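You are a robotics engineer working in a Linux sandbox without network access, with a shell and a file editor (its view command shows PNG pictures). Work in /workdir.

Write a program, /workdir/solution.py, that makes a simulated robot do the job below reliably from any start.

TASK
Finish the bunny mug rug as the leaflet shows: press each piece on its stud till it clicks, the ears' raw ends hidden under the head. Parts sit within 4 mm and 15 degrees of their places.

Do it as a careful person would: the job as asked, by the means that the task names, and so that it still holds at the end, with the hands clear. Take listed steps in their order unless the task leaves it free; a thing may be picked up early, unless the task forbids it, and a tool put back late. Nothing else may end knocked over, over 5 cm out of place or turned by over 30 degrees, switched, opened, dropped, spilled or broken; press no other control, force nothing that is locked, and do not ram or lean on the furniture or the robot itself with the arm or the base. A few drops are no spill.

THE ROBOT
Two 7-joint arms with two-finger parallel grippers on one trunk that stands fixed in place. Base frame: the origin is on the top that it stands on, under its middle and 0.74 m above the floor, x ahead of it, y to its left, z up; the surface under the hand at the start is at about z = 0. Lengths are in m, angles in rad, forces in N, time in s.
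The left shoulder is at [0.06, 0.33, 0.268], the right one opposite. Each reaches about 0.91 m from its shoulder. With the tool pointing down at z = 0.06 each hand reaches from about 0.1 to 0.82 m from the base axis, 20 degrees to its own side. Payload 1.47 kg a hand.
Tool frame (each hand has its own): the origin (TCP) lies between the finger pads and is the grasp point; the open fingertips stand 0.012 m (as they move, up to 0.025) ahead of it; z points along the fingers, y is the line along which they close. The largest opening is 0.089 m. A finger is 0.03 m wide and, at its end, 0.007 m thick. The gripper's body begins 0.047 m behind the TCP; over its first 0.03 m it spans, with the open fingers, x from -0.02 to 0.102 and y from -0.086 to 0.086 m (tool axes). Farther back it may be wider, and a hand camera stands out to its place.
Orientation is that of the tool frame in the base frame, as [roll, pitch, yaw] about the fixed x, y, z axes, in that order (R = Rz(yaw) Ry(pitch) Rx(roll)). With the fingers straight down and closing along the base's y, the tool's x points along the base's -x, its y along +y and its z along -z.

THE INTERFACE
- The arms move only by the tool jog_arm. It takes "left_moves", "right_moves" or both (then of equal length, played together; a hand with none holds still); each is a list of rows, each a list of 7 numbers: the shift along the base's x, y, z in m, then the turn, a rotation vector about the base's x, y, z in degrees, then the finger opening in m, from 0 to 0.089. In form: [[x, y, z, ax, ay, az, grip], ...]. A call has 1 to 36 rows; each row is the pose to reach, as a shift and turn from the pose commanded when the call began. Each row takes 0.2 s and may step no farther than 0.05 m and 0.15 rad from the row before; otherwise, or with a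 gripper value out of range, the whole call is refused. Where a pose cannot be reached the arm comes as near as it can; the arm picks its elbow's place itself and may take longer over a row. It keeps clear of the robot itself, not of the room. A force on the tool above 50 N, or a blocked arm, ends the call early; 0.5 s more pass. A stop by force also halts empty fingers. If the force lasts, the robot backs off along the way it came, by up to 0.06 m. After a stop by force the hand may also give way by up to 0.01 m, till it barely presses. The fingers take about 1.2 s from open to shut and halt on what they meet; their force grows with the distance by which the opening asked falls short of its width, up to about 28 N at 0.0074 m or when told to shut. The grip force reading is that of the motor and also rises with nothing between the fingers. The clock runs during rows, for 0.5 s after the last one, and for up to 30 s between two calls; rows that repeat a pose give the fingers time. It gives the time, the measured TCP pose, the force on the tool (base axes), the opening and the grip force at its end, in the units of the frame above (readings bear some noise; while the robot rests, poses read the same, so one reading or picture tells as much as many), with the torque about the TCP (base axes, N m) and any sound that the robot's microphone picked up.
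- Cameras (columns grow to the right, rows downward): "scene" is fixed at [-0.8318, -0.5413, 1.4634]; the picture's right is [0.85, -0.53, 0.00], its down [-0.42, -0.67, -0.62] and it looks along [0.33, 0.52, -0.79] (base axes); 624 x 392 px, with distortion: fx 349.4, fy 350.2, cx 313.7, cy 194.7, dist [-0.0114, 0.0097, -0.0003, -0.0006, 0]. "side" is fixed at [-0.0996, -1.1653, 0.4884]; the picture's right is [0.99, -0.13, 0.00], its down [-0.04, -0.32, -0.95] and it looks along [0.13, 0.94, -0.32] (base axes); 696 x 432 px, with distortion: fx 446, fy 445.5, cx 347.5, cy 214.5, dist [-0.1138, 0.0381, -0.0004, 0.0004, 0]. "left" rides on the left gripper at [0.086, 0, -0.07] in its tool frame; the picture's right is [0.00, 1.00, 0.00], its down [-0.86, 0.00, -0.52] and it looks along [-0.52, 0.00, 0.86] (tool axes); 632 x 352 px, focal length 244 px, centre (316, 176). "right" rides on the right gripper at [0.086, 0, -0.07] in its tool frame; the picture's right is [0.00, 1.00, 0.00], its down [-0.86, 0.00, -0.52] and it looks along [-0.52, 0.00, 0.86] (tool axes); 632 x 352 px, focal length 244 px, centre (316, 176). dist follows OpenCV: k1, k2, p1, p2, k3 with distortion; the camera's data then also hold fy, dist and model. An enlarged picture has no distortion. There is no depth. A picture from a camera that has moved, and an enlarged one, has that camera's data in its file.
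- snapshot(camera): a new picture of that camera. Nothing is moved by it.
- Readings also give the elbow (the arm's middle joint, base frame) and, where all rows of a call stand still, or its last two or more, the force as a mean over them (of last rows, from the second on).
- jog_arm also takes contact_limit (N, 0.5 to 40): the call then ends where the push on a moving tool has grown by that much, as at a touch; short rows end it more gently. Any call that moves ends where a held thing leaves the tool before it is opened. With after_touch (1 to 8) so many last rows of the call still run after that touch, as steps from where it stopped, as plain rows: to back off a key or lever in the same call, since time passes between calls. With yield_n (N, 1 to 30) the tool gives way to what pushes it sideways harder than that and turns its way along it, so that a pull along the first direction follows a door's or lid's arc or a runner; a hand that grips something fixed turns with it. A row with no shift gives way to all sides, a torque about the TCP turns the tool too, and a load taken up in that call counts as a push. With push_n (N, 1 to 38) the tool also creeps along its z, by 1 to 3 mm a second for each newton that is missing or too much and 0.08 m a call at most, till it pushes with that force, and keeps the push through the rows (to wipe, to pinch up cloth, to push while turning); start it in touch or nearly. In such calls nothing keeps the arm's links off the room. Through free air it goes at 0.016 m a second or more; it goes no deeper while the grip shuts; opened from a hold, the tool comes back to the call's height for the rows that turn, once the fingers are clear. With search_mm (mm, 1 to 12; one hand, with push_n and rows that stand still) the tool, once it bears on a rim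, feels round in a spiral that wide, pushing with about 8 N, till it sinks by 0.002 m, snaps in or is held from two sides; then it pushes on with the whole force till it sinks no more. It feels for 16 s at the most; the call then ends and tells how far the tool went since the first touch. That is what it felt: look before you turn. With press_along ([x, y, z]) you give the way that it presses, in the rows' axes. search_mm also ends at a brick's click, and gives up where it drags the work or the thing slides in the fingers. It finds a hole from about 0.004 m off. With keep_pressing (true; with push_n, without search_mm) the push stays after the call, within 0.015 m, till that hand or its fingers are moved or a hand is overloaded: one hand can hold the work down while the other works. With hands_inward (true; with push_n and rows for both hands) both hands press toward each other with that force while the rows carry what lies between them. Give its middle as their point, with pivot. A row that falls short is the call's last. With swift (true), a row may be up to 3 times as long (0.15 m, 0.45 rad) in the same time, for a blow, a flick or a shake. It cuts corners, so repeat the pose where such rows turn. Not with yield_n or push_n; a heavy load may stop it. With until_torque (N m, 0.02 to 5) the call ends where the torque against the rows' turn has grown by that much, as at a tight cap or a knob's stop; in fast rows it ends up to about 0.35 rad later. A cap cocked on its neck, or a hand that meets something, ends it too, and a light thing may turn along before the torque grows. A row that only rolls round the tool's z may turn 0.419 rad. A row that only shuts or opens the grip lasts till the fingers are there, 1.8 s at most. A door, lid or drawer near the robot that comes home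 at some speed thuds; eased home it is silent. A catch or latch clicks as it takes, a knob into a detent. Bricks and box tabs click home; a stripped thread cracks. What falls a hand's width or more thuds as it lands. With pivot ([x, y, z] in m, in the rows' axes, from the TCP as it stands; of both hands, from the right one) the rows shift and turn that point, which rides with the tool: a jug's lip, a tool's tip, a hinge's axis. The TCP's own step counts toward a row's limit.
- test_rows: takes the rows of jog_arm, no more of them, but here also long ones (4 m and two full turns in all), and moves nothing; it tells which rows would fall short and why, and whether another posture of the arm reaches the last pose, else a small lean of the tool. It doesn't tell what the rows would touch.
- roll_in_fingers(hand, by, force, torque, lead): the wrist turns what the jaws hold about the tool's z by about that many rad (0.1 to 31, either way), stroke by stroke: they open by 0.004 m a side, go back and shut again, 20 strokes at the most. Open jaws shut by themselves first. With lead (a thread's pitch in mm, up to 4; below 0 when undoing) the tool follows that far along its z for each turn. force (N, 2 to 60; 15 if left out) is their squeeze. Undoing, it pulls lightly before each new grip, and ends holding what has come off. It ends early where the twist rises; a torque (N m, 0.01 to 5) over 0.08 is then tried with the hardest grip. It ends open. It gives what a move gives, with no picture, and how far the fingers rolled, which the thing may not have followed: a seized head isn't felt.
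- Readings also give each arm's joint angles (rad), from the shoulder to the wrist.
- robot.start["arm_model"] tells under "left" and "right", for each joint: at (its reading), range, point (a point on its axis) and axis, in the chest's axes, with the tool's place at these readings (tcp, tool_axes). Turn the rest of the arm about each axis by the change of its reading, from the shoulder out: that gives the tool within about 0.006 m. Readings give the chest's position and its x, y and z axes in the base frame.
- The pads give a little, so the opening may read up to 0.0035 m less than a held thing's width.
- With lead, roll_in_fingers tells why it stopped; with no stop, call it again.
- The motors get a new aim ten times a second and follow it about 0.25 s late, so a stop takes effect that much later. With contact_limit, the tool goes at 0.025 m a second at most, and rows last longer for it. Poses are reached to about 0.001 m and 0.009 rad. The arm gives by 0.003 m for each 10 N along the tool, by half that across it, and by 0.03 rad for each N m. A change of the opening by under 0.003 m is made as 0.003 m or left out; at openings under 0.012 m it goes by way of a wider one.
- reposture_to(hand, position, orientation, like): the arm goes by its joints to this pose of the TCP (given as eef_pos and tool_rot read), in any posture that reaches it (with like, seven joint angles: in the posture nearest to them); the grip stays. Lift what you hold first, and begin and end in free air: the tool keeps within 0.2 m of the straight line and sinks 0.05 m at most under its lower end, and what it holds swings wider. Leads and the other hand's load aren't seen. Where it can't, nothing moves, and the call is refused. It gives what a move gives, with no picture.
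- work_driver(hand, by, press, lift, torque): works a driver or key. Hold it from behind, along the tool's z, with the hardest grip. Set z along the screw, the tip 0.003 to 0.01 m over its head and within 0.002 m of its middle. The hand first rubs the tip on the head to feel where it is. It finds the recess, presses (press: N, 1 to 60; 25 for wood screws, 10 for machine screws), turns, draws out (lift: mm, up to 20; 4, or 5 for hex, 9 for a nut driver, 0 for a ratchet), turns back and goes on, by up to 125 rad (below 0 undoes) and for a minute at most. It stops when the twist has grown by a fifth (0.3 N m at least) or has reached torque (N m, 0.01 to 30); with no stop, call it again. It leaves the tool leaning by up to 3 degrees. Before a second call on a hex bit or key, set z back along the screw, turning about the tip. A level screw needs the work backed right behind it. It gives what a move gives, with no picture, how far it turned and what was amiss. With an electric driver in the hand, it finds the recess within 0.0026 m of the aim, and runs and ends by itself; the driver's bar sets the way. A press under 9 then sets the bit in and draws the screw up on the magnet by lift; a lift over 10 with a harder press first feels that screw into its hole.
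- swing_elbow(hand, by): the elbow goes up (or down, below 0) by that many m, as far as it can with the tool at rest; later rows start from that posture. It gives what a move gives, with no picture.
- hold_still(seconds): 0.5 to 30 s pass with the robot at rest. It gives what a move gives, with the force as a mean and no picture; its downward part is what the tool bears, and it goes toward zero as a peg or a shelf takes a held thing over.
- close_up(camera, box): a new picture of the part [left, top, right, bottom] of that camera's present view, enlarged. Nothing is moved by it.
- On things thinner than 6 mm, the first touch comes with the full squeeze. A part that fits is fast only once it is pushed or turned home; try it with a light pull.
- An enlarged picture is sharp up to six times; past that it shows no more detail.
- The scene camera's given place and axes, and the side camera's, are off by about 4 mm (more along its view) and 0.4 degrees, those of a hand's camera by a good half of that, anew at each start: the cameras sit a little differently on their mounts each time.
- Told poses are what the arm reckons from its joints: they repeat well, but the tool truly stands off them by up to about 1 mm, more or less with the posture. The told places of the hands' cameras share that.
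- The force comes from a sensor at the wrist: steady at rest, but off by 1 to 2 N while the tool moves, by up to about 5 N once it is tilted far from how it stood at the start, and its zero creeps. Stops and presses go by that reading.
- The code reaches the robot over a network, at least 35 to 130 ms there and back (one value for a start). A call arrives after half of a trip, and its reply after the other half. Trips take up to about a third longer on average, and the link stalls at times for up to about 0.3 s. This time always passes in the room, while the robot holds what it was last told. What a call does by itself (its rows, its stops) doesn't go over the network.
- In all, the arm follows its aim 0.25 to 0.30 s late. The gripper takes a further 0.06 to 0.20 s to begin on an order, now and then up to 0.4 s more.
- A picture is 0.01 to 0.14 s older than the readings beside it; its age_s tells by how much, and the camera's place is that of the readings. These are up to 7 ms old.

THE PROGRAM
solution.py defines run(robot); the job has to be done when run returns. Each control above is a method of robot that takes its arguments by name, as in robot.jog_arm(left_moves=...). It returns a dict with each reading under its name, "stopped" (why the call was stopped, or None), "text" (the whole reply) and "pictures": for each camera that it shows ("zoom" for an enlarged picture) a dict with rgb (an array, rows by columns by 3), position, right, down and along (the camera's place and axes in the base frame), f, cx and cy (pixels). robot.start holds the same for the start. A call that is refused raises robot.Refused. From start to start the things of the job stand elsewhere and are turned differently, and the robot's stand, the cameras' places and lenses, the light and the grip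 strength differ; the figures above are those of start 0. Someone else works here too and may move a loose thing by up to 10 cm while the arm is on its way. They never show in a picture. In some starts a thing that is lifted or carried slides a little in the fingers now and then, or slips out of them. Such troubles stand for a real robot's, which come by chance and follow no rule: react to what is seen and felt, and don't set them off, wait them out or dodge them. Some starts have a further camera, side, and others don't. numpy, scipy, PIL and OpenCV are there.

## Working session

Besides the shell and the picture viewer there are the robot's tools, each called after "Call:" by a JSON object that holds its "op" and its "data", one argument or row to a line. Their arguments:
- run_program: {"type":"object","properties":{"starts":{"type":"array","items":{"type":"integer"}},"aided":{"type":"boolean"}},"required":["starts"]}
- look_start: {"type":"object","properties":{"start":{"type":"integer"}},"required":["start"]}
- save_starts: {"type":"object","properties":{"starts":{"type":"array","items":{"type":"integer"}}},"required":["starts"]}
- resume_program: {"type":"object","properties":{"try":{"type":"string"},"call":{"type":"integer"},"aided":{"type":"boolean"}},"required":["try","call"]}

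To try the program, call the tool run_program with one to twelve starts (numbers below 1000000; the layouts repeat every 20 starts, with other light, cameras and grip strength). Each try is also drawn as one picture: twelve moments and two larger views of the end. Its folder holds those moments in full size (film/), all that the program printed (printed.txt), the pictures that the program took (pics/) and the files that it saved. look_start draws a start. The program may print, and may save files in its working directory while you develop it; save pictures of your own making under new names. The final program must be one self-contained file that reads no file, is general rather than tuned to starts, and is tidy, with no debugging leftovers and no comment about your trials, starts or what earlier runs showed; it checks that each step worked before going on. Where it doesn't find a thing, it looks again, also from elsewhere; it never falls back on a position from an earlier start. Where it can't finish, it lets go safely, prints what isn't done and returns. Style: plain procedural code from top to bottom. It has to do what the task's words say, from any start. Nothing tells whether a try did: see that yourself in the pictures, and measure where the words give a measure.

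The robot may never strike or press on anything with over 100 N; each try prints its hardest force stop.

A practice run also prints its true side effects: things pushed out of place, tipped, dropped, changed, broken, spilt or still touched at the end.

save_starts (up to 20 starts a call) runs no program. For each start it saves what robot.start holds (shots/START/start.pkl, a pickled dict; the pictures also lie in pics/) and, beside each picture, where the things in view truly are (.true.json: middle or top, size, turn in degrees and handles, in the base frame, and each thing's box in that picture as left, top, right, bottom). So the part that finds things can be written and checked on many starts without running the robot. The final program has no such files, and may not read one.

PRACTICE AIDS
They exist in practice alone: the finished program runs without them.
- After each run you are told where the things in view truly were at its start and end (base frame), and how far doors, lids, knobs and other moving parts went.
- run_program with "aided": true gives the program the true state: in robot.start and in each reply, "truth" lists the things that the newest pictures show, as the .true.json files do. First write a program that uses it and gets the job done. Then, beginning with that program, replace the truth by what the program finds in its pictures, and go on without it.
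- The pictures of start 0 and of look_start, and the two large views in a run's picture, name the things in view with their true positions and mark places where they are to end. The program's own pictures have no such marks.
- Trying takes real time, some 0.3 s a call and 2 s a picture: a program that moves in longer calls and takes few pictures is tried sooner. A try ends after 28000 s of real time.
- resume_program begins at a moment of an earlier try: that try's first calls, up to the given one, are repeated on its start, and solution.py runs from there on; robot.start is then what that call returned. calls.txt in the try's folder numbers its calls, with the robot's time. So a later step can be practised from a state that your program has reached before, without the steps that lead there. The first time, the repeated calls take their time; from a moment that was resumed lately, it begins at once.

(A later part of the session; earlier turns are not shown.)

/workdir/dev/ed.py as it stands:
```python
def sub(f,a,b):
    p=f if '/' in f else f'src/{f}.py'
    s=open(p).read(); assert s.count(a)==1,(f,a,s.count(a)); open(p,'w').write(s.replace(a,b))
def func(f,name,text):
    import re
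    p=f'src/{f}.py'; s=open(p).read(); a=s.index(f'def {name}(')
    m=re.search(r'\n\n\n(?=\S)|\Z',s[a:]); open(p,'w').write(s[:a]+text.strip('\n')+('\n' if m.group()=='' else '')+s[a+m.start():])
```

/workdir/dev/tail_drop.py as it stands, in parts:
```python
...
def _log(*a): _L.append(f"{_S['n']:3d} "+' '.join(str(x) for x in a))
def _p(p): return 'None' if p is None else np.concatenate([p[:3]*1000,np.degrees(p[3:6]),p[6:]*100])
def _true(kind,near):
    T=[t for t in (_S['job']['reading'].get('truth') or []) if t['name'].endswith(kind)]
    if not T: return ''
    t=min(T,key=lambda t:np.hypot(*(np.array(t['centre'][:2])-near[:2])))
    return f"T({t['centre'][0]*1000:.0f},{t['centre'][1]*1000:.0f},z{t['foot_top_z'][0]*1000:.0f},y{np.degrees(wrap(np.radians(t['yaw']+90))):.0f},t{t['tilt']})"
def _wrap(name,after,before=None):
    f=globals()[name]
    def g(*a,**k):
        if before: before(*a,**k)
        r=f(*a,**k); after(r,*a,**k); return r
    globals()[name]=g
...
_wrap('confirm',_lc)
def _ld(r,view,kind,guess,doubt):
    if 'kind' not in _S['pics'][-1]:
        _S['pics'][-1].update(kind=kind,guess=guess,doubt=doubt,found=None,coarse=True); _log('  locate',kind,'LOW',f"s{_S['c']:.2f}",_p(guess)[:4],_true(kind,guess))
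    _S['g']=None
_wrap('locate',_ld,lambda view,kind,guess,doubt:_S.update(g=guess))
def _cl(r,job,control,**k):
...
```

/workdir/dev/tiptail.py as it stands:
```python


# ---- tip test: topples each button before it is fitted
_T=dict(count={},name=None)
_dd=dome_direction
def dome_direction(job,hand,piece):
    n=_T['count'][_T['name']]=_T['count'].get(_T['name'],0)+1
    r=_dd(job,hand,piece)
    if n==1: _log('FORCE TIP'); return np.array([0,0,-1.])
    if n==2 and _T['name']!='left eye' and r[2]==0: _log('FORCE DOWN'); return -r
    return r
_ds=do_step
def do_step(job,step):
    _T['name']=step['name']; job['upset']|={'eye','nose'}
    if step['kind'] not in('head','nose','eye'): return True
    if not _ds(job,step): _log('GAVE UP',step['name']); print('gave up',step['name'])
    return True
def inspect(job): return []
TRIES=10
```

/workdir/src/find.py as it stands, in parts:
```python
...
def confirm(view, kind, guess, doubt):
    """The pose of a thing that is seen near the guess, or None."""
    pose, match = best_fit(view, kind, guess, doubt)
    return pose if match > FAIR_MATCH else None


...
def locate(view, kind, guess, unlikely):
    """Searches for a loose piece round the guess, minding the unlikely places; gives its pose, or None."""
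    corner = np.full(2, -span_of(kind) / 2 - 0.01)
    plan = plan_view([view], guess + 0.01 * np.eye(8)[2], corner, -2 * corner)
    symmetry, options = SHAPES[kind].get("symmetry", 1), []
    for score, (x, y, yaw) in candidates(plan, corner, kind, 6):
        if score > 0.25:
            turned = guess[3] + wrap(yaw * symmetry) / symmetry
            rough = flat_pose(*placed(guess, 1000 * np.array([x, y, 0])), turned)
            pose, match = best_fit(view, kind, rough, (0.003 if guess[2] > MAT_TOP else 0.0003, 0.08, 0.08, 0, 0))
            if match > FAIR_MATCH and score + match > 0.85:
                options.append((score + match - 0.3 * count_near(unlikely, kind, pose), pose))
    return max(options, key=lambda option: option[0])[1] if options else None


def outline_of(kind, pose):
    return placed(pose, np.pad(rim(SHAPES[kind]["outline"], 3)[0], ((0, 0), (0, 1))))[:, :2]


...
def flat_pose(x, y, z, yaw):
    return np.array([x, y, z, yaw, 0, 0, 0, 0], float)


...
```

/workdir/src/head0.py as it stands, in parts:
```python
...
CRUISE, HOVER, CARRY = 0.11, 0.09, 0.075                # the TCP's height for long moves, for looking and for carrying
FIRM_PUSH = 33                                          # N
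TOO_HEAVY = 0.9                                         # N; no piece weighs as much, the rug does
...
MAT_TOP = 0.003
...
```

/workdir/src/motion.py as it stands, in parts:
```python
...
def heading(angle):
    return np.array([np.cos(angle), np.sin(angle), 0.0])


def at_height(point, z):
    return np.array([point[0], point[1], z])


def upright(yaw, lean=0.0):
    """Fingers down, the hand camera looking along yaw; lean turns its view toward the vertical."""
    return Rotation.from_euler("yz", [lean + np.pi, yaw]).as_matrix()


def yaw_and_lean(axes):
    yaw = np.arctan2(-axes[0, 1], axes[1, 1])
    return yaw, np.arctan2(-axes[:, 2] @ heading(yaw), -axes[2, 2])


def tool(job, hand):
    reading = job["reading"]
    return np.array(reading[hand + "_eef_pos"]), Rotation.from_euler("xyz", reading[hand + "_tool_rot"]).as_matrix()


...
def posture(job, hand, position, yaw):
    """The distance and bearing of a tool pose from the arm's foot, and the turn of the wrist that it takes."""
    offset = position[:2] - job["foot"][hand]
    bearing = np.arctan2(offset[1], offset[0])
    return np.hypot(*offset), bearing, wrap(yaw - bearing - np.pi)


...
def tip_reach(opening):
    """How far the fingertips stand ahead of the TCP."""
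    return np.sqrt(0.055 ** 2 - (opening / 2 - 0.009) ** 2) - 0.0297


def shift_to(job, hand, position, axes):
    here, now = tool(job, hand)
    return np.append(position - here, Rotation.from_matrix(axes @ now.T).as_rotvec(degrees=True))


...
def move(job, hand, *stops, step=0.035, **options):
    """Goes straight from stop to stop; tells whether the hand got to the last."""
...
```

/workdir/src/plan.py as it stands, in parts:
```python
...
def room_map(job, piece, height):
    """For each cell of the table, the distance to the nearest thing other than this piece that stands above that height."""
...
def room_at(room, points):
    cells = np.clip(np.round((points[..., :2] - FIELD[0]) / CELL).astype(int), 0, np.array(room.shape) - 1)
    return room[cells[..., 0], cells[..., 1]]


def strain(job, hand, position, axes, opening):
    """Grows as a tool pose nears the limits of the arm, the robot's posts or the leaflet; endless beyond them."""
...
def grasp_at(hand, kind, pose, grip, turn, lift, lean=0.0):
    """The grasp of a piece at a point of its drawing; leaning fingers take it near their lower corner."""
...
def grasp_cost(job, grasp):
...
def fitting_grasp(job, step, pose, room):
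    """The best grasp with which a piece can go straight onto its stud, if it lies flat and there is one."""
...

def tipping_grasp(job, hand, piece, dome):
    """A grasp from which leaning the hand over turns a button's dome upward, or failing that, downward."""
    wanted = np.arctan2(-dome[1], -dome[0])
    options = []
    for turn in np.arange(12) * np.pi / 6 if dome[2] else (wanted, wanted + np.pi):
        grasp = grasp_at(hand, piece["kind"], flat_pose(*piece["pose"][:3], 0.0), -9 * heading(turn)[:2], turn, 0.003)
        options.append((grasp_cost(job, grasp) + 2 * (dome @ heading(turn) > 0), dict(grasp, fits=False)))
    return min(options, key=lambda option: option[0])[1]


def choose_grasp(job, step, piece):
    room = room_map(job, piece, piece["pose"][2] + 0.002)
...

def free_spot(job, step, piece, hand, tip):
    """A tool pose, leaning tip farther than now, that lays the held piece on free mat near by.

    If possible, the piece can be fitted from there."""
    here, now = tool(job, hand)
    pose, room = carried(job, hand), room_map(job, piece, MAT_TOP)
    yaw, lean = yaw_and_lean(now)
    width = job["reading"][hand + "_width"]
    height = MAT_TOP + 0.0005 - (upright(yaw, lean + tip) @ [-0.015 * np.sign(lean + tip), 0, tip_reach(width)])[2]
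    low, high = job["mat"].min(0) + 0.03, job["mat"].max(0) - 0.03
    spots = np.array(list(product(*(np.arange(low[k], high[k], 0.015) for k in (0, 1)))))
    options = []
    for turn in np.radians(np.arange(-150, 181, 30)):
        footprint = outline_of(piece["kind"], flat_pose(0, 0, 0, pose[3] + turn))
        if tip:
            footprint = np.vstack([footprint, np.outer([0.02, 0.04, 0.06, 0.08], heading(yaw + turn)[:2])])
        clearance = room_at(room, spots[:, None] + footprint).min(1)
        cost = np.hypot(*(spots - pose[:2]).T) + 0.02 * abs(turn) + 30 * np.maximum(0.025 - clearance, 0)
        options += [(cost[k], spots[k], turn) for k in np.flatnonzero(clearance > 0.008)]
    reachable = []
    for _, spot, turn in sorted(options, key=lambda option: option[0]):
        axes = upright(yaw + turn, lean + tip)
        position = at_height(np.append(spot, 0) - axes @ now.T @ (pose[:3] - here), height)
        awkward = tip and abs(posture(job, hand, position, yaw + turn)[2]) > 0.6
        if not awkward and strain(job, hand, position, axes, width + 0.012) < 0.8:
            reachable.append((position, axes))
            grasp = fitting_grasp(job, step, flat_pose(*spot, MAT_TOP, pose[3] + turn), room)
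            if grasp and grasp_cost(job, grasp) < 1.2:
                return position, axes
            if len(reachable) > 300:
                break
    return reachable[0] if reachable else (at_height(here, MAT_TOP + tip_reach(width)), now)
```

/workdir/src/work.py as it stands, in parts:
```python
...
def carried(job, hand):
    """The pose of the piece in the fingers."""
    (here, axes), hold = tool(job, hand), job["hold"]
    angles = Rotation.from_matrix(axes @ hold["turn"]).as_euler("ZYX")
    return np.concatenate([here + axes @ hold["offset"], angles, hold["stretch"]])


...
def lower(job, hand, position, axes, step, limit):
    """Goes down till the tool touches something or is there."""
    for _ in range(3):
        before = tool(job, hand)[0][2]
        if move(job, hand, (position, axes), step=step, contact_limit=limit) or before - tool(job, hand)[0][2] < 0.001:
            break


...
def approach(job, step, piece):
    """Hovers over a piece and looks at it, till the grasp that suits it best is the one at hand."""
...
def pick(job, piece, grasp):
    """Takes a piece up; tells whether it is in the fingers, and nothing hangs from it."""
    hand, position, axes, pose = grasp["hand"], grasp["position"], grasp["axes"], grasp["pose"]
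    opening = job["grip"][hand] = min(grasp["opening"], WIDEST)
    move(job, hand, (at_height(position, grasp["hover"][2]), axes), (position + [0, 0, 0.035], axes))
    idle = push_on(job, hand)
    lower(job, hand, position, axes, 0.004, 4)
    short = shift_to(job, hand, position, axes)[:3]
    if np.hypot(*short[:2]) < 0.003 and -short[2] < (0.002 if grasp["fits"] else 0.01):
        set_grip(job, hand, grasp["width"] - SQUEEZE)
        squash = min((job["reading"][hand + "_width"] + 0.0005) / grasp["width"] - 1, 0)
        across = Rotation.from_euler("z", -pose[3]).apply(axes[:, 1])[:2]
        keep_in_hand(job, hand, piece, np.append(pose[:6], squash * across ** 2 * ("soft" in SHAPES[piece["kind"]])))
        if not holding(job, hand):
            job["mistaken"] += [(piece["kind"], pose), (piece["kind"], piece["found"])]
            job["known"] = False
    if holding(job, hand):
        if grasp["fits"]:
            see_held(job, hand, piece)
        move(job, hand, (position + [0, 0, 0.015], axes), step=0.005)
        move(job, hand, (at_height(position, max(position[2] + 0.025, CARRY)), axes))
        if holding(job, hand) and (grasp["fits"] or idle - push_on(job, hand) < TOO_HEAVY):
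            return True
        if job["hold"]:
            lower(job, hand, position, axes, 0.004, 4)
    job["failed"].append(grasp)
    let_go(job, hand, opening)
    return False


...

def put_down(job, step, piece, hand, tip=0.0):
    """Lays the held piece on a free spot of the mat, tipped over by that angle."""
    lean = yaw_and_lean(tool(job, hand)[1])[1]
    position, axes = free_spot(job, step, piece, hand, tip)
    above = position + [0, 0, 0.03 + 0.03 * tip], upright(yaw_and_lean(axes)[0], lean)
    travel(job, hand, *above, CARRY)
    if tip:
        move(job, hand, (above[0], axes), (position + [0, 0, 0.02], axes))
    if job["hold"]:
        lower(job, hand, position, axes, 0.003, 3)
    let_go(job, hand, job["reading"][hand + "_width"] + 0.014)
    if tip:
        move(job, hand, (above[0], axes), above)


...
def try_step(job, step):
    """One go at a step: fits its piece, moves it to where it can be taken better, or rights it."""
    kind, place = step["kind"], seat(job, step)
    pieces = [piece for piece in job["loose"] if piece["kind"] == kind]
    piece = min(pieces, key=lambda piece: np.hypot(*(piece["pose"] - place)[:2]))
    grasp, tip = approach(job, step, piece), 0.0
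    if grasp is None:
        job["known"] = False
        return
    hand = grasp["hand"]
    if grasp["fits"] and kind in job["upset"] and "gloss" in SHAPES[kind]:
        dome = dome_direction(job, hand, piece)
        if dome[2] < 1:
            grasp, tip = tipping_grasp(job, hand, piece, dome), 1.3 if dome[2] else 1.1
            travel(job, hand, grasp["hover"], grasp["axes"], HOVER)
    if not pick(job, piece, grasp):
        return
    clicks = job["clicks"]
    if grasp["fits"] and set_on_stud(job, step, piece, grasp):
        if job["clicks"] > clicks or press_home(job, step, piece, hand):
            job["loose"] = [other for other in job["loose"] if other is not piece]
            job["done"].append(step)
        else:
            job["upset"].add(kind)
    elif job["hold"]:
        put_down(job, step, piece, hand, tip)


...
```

```bash
cd /workdir && cat > /tmp/e2.py <<'EOF'
exec(open('dev/ed.py').read())
func('plan','tipping_grasp','''
def tipping_grasp(job, hand, piece, dome):
    """A grasp from which leaning the hand over turns a button's dome upward, or failing that, a quarter turn on."""
    wanted, options = np.arctan2(-dome[1], -dome[0]), []
    lift, lean, aside = (0.001, -0.2, 0.02) if dome[2] else (0.003, 0.0, 0.009)
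    for turn in np.arange(12) * np.pi / 6 if dome[2] else (wanted, wanted + np.pi):
        grasp = grasp_at(hand, piece["kind"], flat_pose(*piece["pose"][:3], 0.0), (0, 0), turn, lift, lean)
        grasp["position"] -= aside * heading(turn)
        options.append((grasp_cost(job, grasp) + 2 * (dome @ heading(turn) > 0), dict(grasp, fits=False)))
    return min(options, key=lambda option: option[0])[1]
''')
func('plan','free_spot','''
def free_spot(job, step, piece, hand, tip):
    """A tool pose that lays the held piece on free mat near by, if possible so that it can be fitted from there."""
    here, now = tool(job, hand)
    pose, room = carried(job, hand), room_map(job, piece, MAT_TOP)
    yaw, lean = yaw_and_lean(now)
    lean, width = TIPPED if tip else lean, job["reading"][hand + "_width"]
    height = MAT_TOP + 0.0005 - (upright(yaw, lean) @ [-0.015 * np.sign(lean), 0, tip_reach(width)])[2]
    low, high = job["mat"].min(0) + 0.03, job["mat"].max(0) - 0.03
    spots = np.array(list(product(*(np.arange(low[k], high[k], 0.015) for k in (0, 1)))))
    options = []
    for turn in np.radians(np.arange(-150, 181, 30)):
        footprint = outline_of(piece["kind"], flat_pose(0, 0, 0, pose[3] + turn))
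        if tip:
            footprint = np.vstack([footprint, np.outer([0.02, 0.04, 0.06, 0.08], heading(yaw + turn)[:2])])
        clearance = room_at(room, spots[:, None] + footprint).min(1)
        cost = np.hypot(*(spots - pose[:2]).T) + 0.02 * abs(turn) + 30 * np.maximum(0.025 - clearance, 0)
        options += [(cost[k], spots[k], turn) for k in np.flatnonzero(clearance > 0.008)]
    reachable = []
    for _, spot, turn in sorted(options, key=lambda option: option[0]):
        axes = upright(yaw + turn, lean)
        position = at_height(np.append(spot, 0) - axes @ now.T @ (pose[:3] - here), height)
        distance, _, wrist = posture(job, hand, position, yaw + turn)
        awkward = tip and (distance > 0.52 or abs(wrist) > 0.6)
        if not awkward and strain(job, hand, position, axes, width + 0.012) < 0.8:
            reachable.append((position, axes))
            grasp = fitting_grasp(job, step, flat_pose(*spot, MAT_TOP, pose[3] + turn), room)
            if grasp and grasp_cost(job, grasp) < 1.2:
                return position, axes
            if len(reachable) > 300:
                break
    return reachable[0] if reachable else (at_height(here, MAT_TOP + tip_reach(width)), now)
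''')
sub('work','''on a free spot of the mat, tipped over by that angle."""''','''on a free spot of the mat; with tip, the hand leans far over to do so."""''')
sub('work','def put_down(job, step, piece, hand, tip=0.0):','def put_down(job, step, piece, hand, tip):')
sub('work','0.03 + 0.03 * tip]','0.065 if tip else 0.03]')
sub('work','grasp, tip = approach(job, step, piece), 0.0','grasp, tip = approach(job, step, piece), False')
sub('work','tipping_grasp(job, hand, piece, dome), 1.3 if dome[2] else 1.1','tipping_grasp(job, hand, piece, dome), True')
sub('head0','''FIRM_PUSH = 33 ''','''TIPPED = 1.1                                            # the farthest lean at which the wrist clears the table
FIRM_PUSH = 33 ''')
sub('work','''    lower(job, hand, position, axes, 0.004, 4)
    short = shift_to(job, hand, position, axes)[:3]
    if np.hypot(*short[:2]) < 0.003 and -short[2] < (0.002 if grasp["fits"] else 0.01):
''','''    # Fingers grow longer as they shut, so in a tight place they first feel whether there is room for that.
    growth = 0 if grasp["fits"] else axes[:, 2] * (tip_reach(grasp["width"] - 0.006) - tip_reach(opening))
    lower(job, hand, position + growth, axes, 0.004, 4)
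    short = shift_to(job, hand, position + growth, axes)[:3]
    if np.hypot(*short[:2]) < 0.003 and -short[2] < (0.002 if grasp["fits"] else 0.01):
        if not grasp["fits"]:
            move(job, hand, (tool(job, hand)[0] - growth, axes))
''')
sub('dev/tail.py','''_wrap('locate',_ld,lambda view,kind,guess,doubt:_S.update(g=guess))''','''_wrap('locate',_ld,lambda view,kind,guess,doubt:_S.update(bf=[]))
_wrap('best_fit',lambda r,*a:_S.setdefault('bf',[]).append(r))''')
s=open('dev/tail.py').read()
a=s.index('def _ld('); b=s.index("_wrap('locate'")
s=s[:a]+'''def _ld(r,view,kind,guess,unlikely):
    _S['pics'][-1].update(kind=kind,guess=guess,doubt=(0.003 if guess[2] > MAT_TOP else 0.0003, 0.08, 0.08, 0, 0),found=r,coarse=True)
    m=[int(100*m) for p,m in _S['bf'] if p is r or r is None]
    _log('  locate',kind,'None' if r is None else _p(r-guess)[:6],'@',_p(guess)[:4].round().astype(int),f"s{_S['c']:.2f} m",max(m+[0]),_true(kind,guess if r is None else r))
'''+s[b:]
open('dev/tail.py','w').write(s)
EOF
python3 /tmp/e2.py && cat dev/tail.py dev/tiptail.py > dev/tail_tip.py && cat dev/tail.py dev/droptail.py > dev/tail_drop.py && ./mk.sh dev/tail_tip.py && python3 -c "import solution"
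```

```text
(no output)
```

Call:
{"op": "run_program", "data": {
  "starts": [12,15],
  "aided": true
}}

```text
start 12: the program ran to its end; ended at 1023 s after 625 calls; force stops 0; side effects: none; picture: runs/030_start12/film.png
truly, at the start (base frame, m): padded floral ear middle [0.254, 0.233, 0.008], turned -79.0 degrees; padded floral ear middle [0.51, -0.337, 0.008], turned -17.0 degrees; felt paw middle [0.545, 0.096, 0.008], turned 170.0 degrees; felt paw middle [0.262, -0.456, 0.008], turned 153.0 degrees; dotted bow middle [0.403, 0.287, 0.008], turned 150.0 degrees; felt carrot middle [0.396, -0.398, 0.008], turned 47.0 degrees; felt bunny head middle [0.178, 0.054, 0.009], turned 18.0 degrees; button eye middle [0.323, -0.465, 0.007], turned -2.0 degrees; button eye middle [0.361, -0.247, 0.008], turned 33.0 degrees; button nose middle [0.463, -0.451, 0.008], turned -111.0 degrees; bunny mug rug middle [0.387, -0.08, 0.014], turned -90.0 degrees; teal class mat middle [0.382, -0.08, 0.002], turned -90.0 degrees; leaflet middle [0.677, -0.08, 0.133], turned -90.0 degrees
truly, at the end (base frame, m): padded floral ear middle [0.254, 0.233, 0.008], turned -79.0 degrees; padded floral ear middle [0.51, -0.337, 0.008], turned -17.0 degrees; felt paw middle [0.545, 0.096, 0.008], turned 170.0 degrees; felt paw middle [0.262, -0.456, 0.008], turned 153.0 degrees; dotted bow middle [0.403, 0.287, 0.008], turned 150.0 degrees; felt carrot middle [0.396, -0.398, 0.008], turned 47.0 degrees; felt bunny head middle [0.361, -0.014, 0.028], turned -90.0 degrees; button eye middle [0.369, -0.033, 0.036], turned -158.0 degrees; button nose middle [0.354, -0.014, 0.036], turned -6.0 degrees; red fabric middle [0.314, -0.623, 0.021],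 its own corners [[0.376, -0.675, 0.014], [0.322, -0.529, 0.003], [0.314, -0.665, 0.045], [0.292, -0.782, 0.001]], 20% lying open
Every piece has clicked; all are in place.
Not done: left ear, right ear, left paw, right paw, carrot, bow
calls 625 surveys 2 steps 22

start 15: the program ran to its end; ended at 847 s after 486 calls; force stops 0; side effects: none; picture: runs/030_start15/film.png
truly, at the start (base frame, m): padded floral ear middle [0.487, 0.297, 0.008], turned 87.0 degrees; padded floral ear middle [0.436, -0.156, 0.008], turned 152.0 degrees; felt paw middle [0.25, 0.355, 0.008], turned -17.0 degrees; felt paw middle [0.238, -0.093, 0.008], turned 32.0 degrees; dotted bow middle [0.312, 0.35, 0.008], turned 14.0 degrees; felt carrot middle [0.232, 0.006, 0.008], turned -160.0 degrees; felt bunny head middle [0.214, 0.211, 0.01], turned -10.0 degrees; button eye middle [0.477, -0.251, 0.008], turned -159.0 degrees; button eye middle [0.396, -0.337, 0.005], turned -95.0 degrees; button nose middle [0.344, -0.228, 0.008], turned 144.0 degrees; leaflet middle [0.677, 0.07, 0.133], turned -90.0 degrees; bunny mug rug middle [0.387, 0.07, 0.014], turned -90.0 degrees; teal class mat middle [0.382, 0.07, 0.002], turned -90.0 degrees
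truly, at the end (base frame, m): padded floral ear middle [0.487, 0.297, 0.008], turned 87.0 degrees; padded floral ear middle [0.436, -0.156, 0.008], turned 152.0 degrees; felt paw middle [0.25, 0.355, 0.008], turned -17.0 degrees; felt paw middle [0.238, -0.093, 0.008], turned 32.0 degrees; dotted bow middle [0.312, 0.35, 0.008], turned 14.0 degrees; felt carrot middle [0.232, 0.006, 0.008], turned -160.0 degrees; felt bunny head middle [0.36, 0.135, 0.028], turned -90.0 degrees; button eye middle [0.368, 0.154, 0.036], turned -161.0 degrees; button eye middle [0.368, 0.116, 0.036], turned 87.0 degrees; button nose middle [0.353, 0.135, 0.036], turned 108.0 degrees; red fabric middle [0.314, -0.473, 0.021], its own corners [[0.376, -0.525, 0.014], [0.322, -0.379, 0.003], [0.314, -0.515, 0.045], [0.292, -0.632, 0.001]], 20% lying open
Every piece has clicked; all are in place.
Not done: left ear, right ear, left paw, right paw, carrot, bow
calls 486 surveys 2 steps 15
```

```bash
cd /workdir && cat > dev/tips.sh <<'EOS'
for r in "$@"; do echo == $r; grep -E " dome| tip [1T]|FORCE|lower left|pick False" runs/$r/log.txt | sed 's/  */ /g' | python3 -c "
import sys,re
L=sys.stdin.read().splitlines(); last=None;out=''
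for i,l in enumerate(L):
    if ' dome' in l: out+=' t'+re.search(r',t(\d+)',l).group(1) if ',t' in l else ' t?'
    if 'FORCE' in l: out+='(F)'
    if 'pick False' in l: out+=' X'
    if 'tip T' in l: out+=' >'+re.search(r'\[([^\]]*)\]',L[i-1]).group(1).split()[2]+'>'
print(out)"; done
EOS
bash dev/tips.sh 030_start12 030_start15; ./odd 030_start12 030_start15 | grep -v -E "dome|put down|FORCE"
```

```text
== 030_start12
 t0(F) >1.5> t90(F) >0.1> t180 >0.7> t90 >0.4> t0 t0(F) >2.3> t90 >0.3> t180 >2.4> t90 >3.4> t0 t0(F) >1.> t90(F) >-0.1> t180 >0.6> t90 >-0.2> t180 >1.6> t90 X t90 >0.8> t0
== 030_start15
 t0(F) >2.2> t90(F) >0.7> t180 >3.9> t90 >0.3> t0 t0(F) X t0 t0(F) >1.9> t90(F) >0.4> t180 >2.1> t90 >0.3> t0
== 030_start12
[head] 57 grasp right SHIFT r0.403 wrist-55 lean-0.00 W59.2
[nose] 109 grasp right SHIFT r0.421 wrist-73 lean-0.00 W15.3
[nose] 150 locate nose [-2.6 8.8 0. 0. 0.8 0.4] @ [441 -352 3 60] s0.77 m 46 T(438,-345,z2,y150,t90)
[nose] 151 see nose [-0.1 0.1 0. 0. 0. 0.] @ [438 -343 3 60] m 43 T(438,-345,z2,y150,t90)
[nose] 192 locate nose [-6.4 5.6 0. 0. 0.8 0.3] @ [442 -338 3 60] s0.79 m 46 T(435,-334,z1,y-30,t90)
[nose] 193 see nose [-0. 0.1 -0. 0. 0. 0.] @ [435 -332 3 60] m 49 T(435,-334,z1,y-30,t90)
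[left eye] 277 locate eye [-3.9 -3.8 0. 0. 0.4 -0.3] @ [457 -262 3 -51] s0.75 m 37 T(451,-265,z0,y30,t90)
[left eye] 278 see eye [0.1 -0. -0. 0. 0. 0.] @ [453 -265 3 -51] m 36 T(451,-265,z0,y30,t90)
[left eye] 324 locate eye [-6.1 -3.9 0. 0. -0.1 -0.3] @ [457 -278 3 -60] s0.77 m 42 T(450,-281,z0,y-149,t90)
[left eye] 325 see eye [0.1 -0. -0. 0. 0. 0.] @ [451 -281 3 -60] m 42 T(450,-281,z0,y-149,t90)
[right eye] 385 grasp right SHIFT r0.296 wrist117 lean-0.00 W13.4
[right eye] 424 locate eye [-4.1 4.8 0. 0. -0.2 0.2] @ [426 -337 3 35] s0.72 m 37 T(420,-332,z0,y150,t90)
[right eye] 425 see eye [0. 0. 0. 0. 0. 0.] @ [422 -332 3 35] m 43 T(420,-332,z0,y150,t90)
[right eye] 466 locate eye [-4.9 3.7 0. 0. 0.1 0.6] @ [441 -352 3 60] s0.73 m 35 T(435,-349,z2,y-30,t90)
[right eye] 467 see eye None @ [437 -348 3 60] m 34 T(435,-349,z2,y-30,t90)
[right eye] 511 locate eye [-5.7 -2.8 0. 0. -0. -0.2] @ [456 -277 3 -60] s0.76 m 45 T(450,-279,z3,y31,t90)
[right eye] 512 see eye [0. 0.1 -0. 0. 0. 0.] @ [451 -279 3 -60] m 43 T(450,-279,z3,y31,t90)
[right eye] 524 pick False F[0. -0.2 -0.1] w23.3 g0.1
[right eye] 546 ! reposture_to [] [-0.349, -0.646, 0.26, 2.381, 0.157, 1.389, -0.166]
[right eye] 558 SURVEY True  bow(400,287) carrot(398,-398) ear(507,-339) ear(255,234) eye(425,-309) paw(538,95) paw(263,-454)
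[right eye] 566 locate eye [-4.5 1.3 0. 0. -0.1 -0.1] @ [425 -309 3 0] s0.74 m 42 T(421,-308,z0,y140,t90)
[right eye] 567 see eye [-0. -0. -0. 0. 0. 0.] @ [421 -308 3 0] m 37 T(421,-308,z0,y140,t90)
== 030_start15
[head] 73 see head [0.2 -2.2 -0. 0. 0.4 -0.2] @ [358 131 49 0] m 78 T(360,131,z49,y0,t0)
[nose] 230 ! stopped in row 6 (left hand): the force on the tool changed by as much as was asked; the commanded pose now lies on the row's line, as far along
[left eye] 267 pick False F[0.1 0.1 0.3] w23.2 g0.1
[left eye] 300 SURVEY True  bow(311,348) carrot(233,5) ear(483,295) ear(433,-155) eye(396,-336) eye(544,-243) paw(251,356) paw(239,-93)
[right eye] 346 grasp right SHIFT r0.335 wrist91 lean-0.00 W13.4
[right eye] 385 locate eye [-5.8 -3.4 0. 0. -0.1 0.] @ [453 -278 3 -59] s0.75 m 48 T(447,-282,z2,y-150,t90)
[right eye] 427 locate eye [-8.2 -3. 0. 0. -0.2 -0.2] @ [453 -278 3 -60] s0.76 m 46 T(446,-281,z2,y30,t90)
[right eye] 428 see eye [0. -0. -0. 0. 0. 0.] @ [445 -281 3 -60] m 44 T(446,-281,z2,y30,t90)
```

```bash
cd /workdir && ./lg 030_start12 505 600; ./lg 030_start12 270 300;  ./lg 030_start15 222 236; cat > /tmp/a.py <<'EOF'
import pickle,numpy as np
R=pickle.load(open('/tmp/t47.pkl','rb')); print(len(R))
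from collections import Counter
for mm,thr in((0.35,0.85),(0,0.85),(0,0.9),(0.25,0.9),(0.3,0.85)):
  C=Counter()
  for run,n,kind,z,out,near in R:
    o=[x for x in out if x[1]>mm and x[0]+x[1]>thr]; new=max(o,key=lambda x:x[0]+x[1]) if o else None
    f=lambda x:'none' if x is None else 'true' if x[2]<0.008 else 'false'
    C[f(new)]+=1
    if (mm,thr)==(0,0.9) and new and new[1]<0.35: print(run,n,kind,np.round(new,3).tolist(),round(near,3))
  print(mm,thr,dict(C))
EOF
python3 /tmp/a.py
```

```text
505 lower left [-0. 0.2 1.6] F[0.1 -0.6 2.8] w13.9 g24.6
508 put down [456.4 -276.6 3. -59.7] tip True
508 -> False t 814.2
508 STEP right eye
511 locate eye [-5.7 -2.8 0. 0. -0. -0.2] @ [456 -277 3 -60] s0.76 m 45 T(450,-279,z3,y31,t90)
511 grasp right fits r0.393 wrist84 lean-0.00 W13.4
512 see eye [0. 0.1 -0. 0.] @ [451 -279 3 -60] m 43 T(450,-279,z3,y31,t90)
516 dome [7. 7. 0.] [450.2 -279.] T(450,-279,z3,y31,t90)
520 lower left [0.3 0.3 -0.1] F[0. -0.2 -0.1] w22.8 g0.0
524 pick False F[0. -0.2 -0.1] w23.3 g0.1
524 -> False t 837.1
546 ! reposture_to [] [-0.349, -0.646, 0.26, 2.381, 0.157, 1.389, -0.166]
558 SURVEY True rug [384.2 -76.9 3. -0.5] mat [197. -460.] [567.5 299.] bow(400,287) carrot(398,-398) ear(507,-339) ear(255,234) eye(425,-309) paw(538,95) paw(263,-454)
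558 STEP right eye
566 locate eye [-4.5 1.3 0. 0. -0.1 -0.1] @ [425 -309 3 0] s0.74 m 42 T(421,-308,z0,y140,t90)
566 grasp right fits r0.361 wrist88 lean-0.00 W13.4
567 see eye [-0. -0. -0. 0. 0. 0.] @ [421 -308 3 0] m 37 T(421,-308,z0,y140,t90)
571 dome [7. -8. 0.] [421.3 -308.3] T(421,-308,z0,y140,t90)
575 lower left [0.1 -0.4 0.2] F[0.1 -0.1 -0.2] w24.0 g0.0
579 pick True F[0.1 -0.2 -0.3] w13.9 g25.3
584 lower left [-0.2 -0.2 0.8] F[0.7 -0.1 0.1] w13.9 g26.0
587 put down [436.8 -280.3 3. 49.1] tip True
587 -> False t 973.0
587 STEP right eye
590 locate eye [-7.4 3.6 0. 0. -0.3 -0.1] @ [437 -280 3 49] s0.84 m 69 T(429,-277,z3,y-168,t0)
590 grasp right fits r0.367 wrist-19 lean-0.00 W13.4
591 see eye [0. 0. 0. 0. 0. 0.] @ [429 -277 3 49] m 67 T(429,-277,z3,y-168,t0)
594 dome [0. 0. 10.] [429.4 -276.7] T(429,-277,z3,y-168,t0)
596 lower left [-1.1 0.4 -0.5] F[0.2 -0.1 -0.2] w23.3 g0.2
598 see eye [0.3 1.1 0. 0. 0. -0.] @ [429 -277 3 -101] m 60 T(429,-276,z3,y-168,t0)
600 pick True F[0.1 -0.1 0.] w13.9 g24.1
270 lower left [0.1 0.4 2.3] F[0.2 -0.3 1.] w13.9 g24.1
273 put down [456.6 -261.5 3. -50.7] tip True
273 -> False t 444.9
273 STEP left eye
277 locate eye [-3.9 -3.8 0. 0. 0.4 -0.3] @ [457 -262 3 -51] s0.75 m 37 T(451,-265,z0,y30,t90)
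277 grasp right fits r0.398 wrist89 lean-0.00 W13.4
278 see eye [0.1 -0. -0. 0.] @ [453 -265 3 -51] m 36 T(451,-265,z0,y30,t90)
282 dome [-10. -3. 0.] [451.5 -264.3] T(451,-265,z0,y30,t90)
287 lower left [0. 0.1 -0.1] F[0. -0.3 0.1] w23.5 g0.0
291 pick True F[0. 0. -0.2] w13.9 g27.4
296 lower left [-0.3 0.2 0.3] F[0.3 -0.4 -0.4] w13.9 g26.9
299 put down [456.2 -261.8 3. -46.9] tip True
299 -> False t 484.9
299 STEP left eye
225 see nose [-1.2 0.1 -0. 0. -0.1 -0.] @ [352 131 48 0] m 77 T(352,133,z48,y-161,t0)
228 see nose [-0.2 -0. -0. 0. -0.1 -0.] @ [351 131 44 0] m 75 T(353,133,z45,y-161,t0)
230 ! stopped in row 6 (left hand): the force on the tool changed by as much as was asked; the commanded pose now lies on the row's line, as far along as the tool got ['h
231 lower left [0.1 -0.1 1.6] F[0.2 0.1 1.] w15.6 g24.2
233 -> True t 410.7
233 STEP left eye
948
0.35 0.85 {'true': 823, 'none': 65, 'false': 60}
0 0.85 {'true': 830, 'none': 58, 'false': 60}
025_start18 1029 eye [0.646, 0.342, 0.0, 90.0, 0.002] 0.002
025_start18 1756 bow [0.62, 0.29, 0.005, 59.0, 0.003] 0.006
0 0.9 {'true': 825, 'none': 76, 'false': 47}
0.25 0.9 {'true': 825, 'none': 76, 'false': 47}
0.3 0.85 {'true': 827, 'none': 61, 'false': 60}
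```

```bash
cd /workdir && sed -i 's/if match > FAIR_MATCH and score + match > 0.85:/if score + match > 0.85:/; s/match > FAIR_MATCH else/match > 0.35 else/' src/find.py && sed -i '/^FAIR_MATCH/d' src/head0.py && rm -rf src_old6 && cp -r src src_old6 && awk 'length>120{print FILENAME":"FNR": "$0}' src/*.py; python3 -m pyflakes --version; python3 -m pycodestyle --version
```

```text
src/find.py:8:     level = placed(frame, np.pad(1000 * (corner + CELL * cells).reshape(-1, 2), ((0, 0), (0, 1)))).reshape(*cells.shape[:2], 3)
src/find.py:36:     depth = (cv2.distanceTransform(inside, cv2.DIST_L2, 5) - cv2.distanceTransform(1 - inside, cv2.DIST_L2, 5)) * 250 * CELL
src/find.py:44:     return {colour: cv2.resize(part.astype(np.float32), (2 * half + 1,) * 2, interpolation=cv2.INTER_AREA) for colour, part in parts.items()}
src/find.py:52:     maps[None] = np.max([likeness(plan, colour) for colour in {"mat", "table", "tan", "cream"} - {shape["colour"]}], axis=0)
src/find.py:60:             score *= np.maximum(cv2.filter2D(maps[colour], -1, turned / turned.sum(), borderType=cv2.BORDER_CONSTANT), 0)
src/find.py:80:     fits = [fit([view], shape, guess, doubt, np.geomspace(reach, 0.6, count)) for reach, count in ((1.5, 3), (3, 4), (6, 5))]
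src/find.py:83:             fits.append(fit([view], shape, guess + 0.009 * np.pad(heading(aside), (0, 5)), doubt, np.geomspace(6, 0.6, 5)))
src/find.py:122:     return cv2.pointPolygonTest((outline * 1000).astype(np.float32), (1000 * float(point[0]), 1000 * float(point[1])), True) / 1000
src/find.py:139:     return job["rug"] if step["on"] == "rug" else seat(job, next(other for other in STEPS if other["kind"] == step["on"]))
src/find.py:217:     mat = cv2.morphologyEx((likeness(plan_view(views, flat_pose(0, 0, MAT_TOP, 0), corner, size), "mat") > 0.4).astype(np.uint8), cv2.MORPH_OPEN, np.ones((7, 7)))
src/find.py:226:     job["rug"] = fit(views, SHAPES["rug"], flat_pose(x, y, MAT_TOP, yaw), np.array([0.005, 0.005, 0, 0.03, 0, 0, 0, 0]), (6, 4, 2))[0]
src/find.py:228:     job["loose"] = [dict(kind=kind, pose=pose, found=pose) for kind in kinds for pose in find_loose(job, views, plan, kind)]
src/motion.py:84:     start = np.array([*here, turned + wrap(yaw - turned), lean, *Rotation.from_matrix(now @ upright(yaw, lean).T).as_rotvec()])
src/motion.py:92:         count = max(np.linalg.norm(change[:3]) / step, (np.linalg.norm(change[3:5]) + np.linalg.norm(change[5:])) / 0.13, 1)
src/plan.py:6:     """For each cell of the table, the distance to the nearest thing other than this piece that stands above that height."""
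src/plan.py:78:             grasp = grasp_at(hand, kind, flat_pose(*pose[:2], MAT_TOP, pose[3] + spin), step["grip"], step["turn"] + flip, step["lift"])
src/shapes.py:25:         [(60.3, 0.75), (51.6, 6.8), (43, 10.4), (33.7, 13.8), (17.6, 17.3), (8.9, 18.7), (-7.2, 19.5), (-16.5, 19.1), (-33.8, 17.8),
src/shapes.py:27:         marks=[("white", 10.4, mirrored([(-51.85, 0.01), (-53.85, 3.35), (-51.85, 6.7), (-53.85, 10.1), (-51.85, 13.4), (-59.5, 11.9)]))]),
src/shapes.py:32:                 marks=[("pink", 10.4, oval(-4.1, 0, 12))] + [("pink", 10.4, oval(x, y, 5.55)) for x, y in ((8.95, 0), (5.15, 8.03), (5.15, -8.03))]),
src/shapes.py:35:         marks=[("green", 10.4, mirrored([(35.6, 1.9), (33.6, 6.6), (26.7, 11.0), (20.6, 11.2), (17.4, 7.85), (21.2, 3.9), (17.4, 0.01)]))]),
src/shapes.py:36:     "bow": dict(colour="blue", symmetry=2, profile=[(0.0, 1.4), (1.9, 0.0), (8.0, 0.0), (10.0, 0.7)], socket=0.0, outline=mirrored(
src/shapes.py:37:         [(7.8, 0.01), (10.5, 10.5), (11.5, 16.5), (10.9, 19.8), (8.1, 22.8), (5.0, 23.7), (-5.0, 23.7), (-8.1, 22.8), (-10.9, 19.8),
src/shapes.py:41:     "nose": dict(colour="red", gloss=0.028, symmetry=12, profile=DOMED, socket=0.0, outline=oval(0, 0, 15.35), marks=[]),
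src/shapes.py:42:     "rug": dict(colour="pink", border=8, profile=[(0, 0), (5, 0), (6.1, 0.4)], socket=0.0, outline=box(-100, 100, -135, 135),
src/shapes.py:44:                 + [("steel", 6.5, oval(x, y, 11.6)) for x, y in ((4.1, 82.8), (4.1, 41), (34.9, -11.9), (-75.6, 107.7), (-75.6, 16.1), (-75.6, 61.9))]
src/shapes.py:48: COLOURS = dict(mat=(-0.54, -0.03, 1.34, 0.2, 0.2), table=(0.03, -0.07, 1.53, 0.1, 0.15), pink=(0.42, 0.09, 1.47, 0.16, 0.12), blush=(0.26, -0.04, 1.53, 0.07, 0.12),
src/shapes.py:49:                cream=(0.07, -0.15, 1.56, 0.07, 0.1), white=(0.01, -0.02, 1.58, 0.1, 0.1), steel=(0.02, -0.04, 1.52, 0.09, 0.15),
src/shapes.py:50:                tan=(0.21, -0.39, 1.47, 0.1, 0.12), floral=(0.18, -0.35, 1.37, 0.25, 0.12), orange=(0.62, -0.75, 1.41, 0.2, 0.15),
src/shapes.py:51:                green=(-0.42, -0.58, 1.37, 0.2, 0.15), blue=(-0.19, 0.19, 1.48, 0.12, 0.12), navy=(-0.31, 0.38, 1.38, 0.15, 0.12),
src/shapes.py:54: # The leaflet's steps. A stud is given on the drawing of what bears it. The fingers take a piece at grip, turned by turn or half a
src/shapes.py:55: # turn more, their tips lift above its underside. To spare its neighbours they set it down with its socket's end tipped by dip and
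src/shapes.py:59:          dict(STEP, name="right ear", kind="ear", stud=(4.1, 41.0, 6.1), grip=(6, 0), lift=0.004, dip=0.14, floor=0.013, press=2.0),
src/shapes.py:67:          dict(STEP, name="bow", kind="bow", stud=(-75.6, 61.9, 6.1), grip=(-3, 0), lift=0.006, floor=0.0115, press=-4.0)]
src/vision.py:11:     return dict(tones=tones(cv2.GaussianBlur(picture["rgb"].astype(np.float32), (0, 0), 0.7)), eye=np.array(picture["position"]), axes=axes,
src/vision.py:17:     return dict(view, eye=view["eye"] + view["axes"] @ mount[:3], axes=view["axes"] @ Rotation.from_rotvec(mount[3:]).as_matrix())
src/vision.py:112:     usual = np.array([COLOURS[colour][:3] for colour in [shape["colour"]] + [mark[0] for mark in shape["marks"]]])[rims, None]
src/vision.py:115:     peaks = (strength >= np.roll(strength, 1, 1)) & (strength > np.roll(strength, -1, 1)) & (np.abs(offsets) < 12) & (strength > 0.04)
src/vision.py:122:     return dict(points=points[found], pixels=(pixels + offset[:, None] * across)[found], across=(across / per_mm[:, None])[found],
src/vision.py:155:     hits = sum((np.abs(misses(remounted(view, mount), traced, pose)) < 0.4) @ np.sqrt(traced["weight"]) for view, traced in zip(views, traces))
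src/work.py:129:     """Looks past a step's piece, which has this pose, at what bears its stud; gives the pose that it is to have, or None."""
src/work.py:143:     """The tool pose that brings the held piece to that pose, socket on stud, with its socket's end tipped down by dip."""
src/work.py:192:     """Pushes down step by step, keeping to the spot, till a click or a firm push; then eases off the way that it came."""
src/work.py:199:     jog(job, hand, [-pushed * share for share in (0.25, 0.5, 0.75, 1.0)] + [[0, 0, rise, 0, 0, 0] - pushed for rise in (0.003, 0.01, 0.02)])
src/work.py:203:     """Checks that the piece sits on its stud, the right way round, and presses it with the fingertips; tells whether it clicked."""
src/work.py:208:     pose = confirm(look_at(job, hand, kind, piece["pose"]), kind, piece["pose"] + 0.001 * np.eye(8)[2], (0.0005, 0.03, 0.03, 0, 0))
src/work.py:213:     if np.hypot(*(socket_of(kind, pose) - socket_of(kind, target))[:2]) > 0.0025 or twist > (0.05 if kind == "ear" else 0.12):
src/work.py:280:         if pose is None or np.linalg.norm((pose - target)[:3]) > 0.004 or abs(wrap(pose[3] - target[3])) > np.radians(15):
src/work.py:302:             print("Every piece has clicked;", "not seen in place: " + ", ".join(amiss) if amiss else "all are in place.")
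python3.13: No module named pyflakes
python3.13: No module named pycodestyle
```

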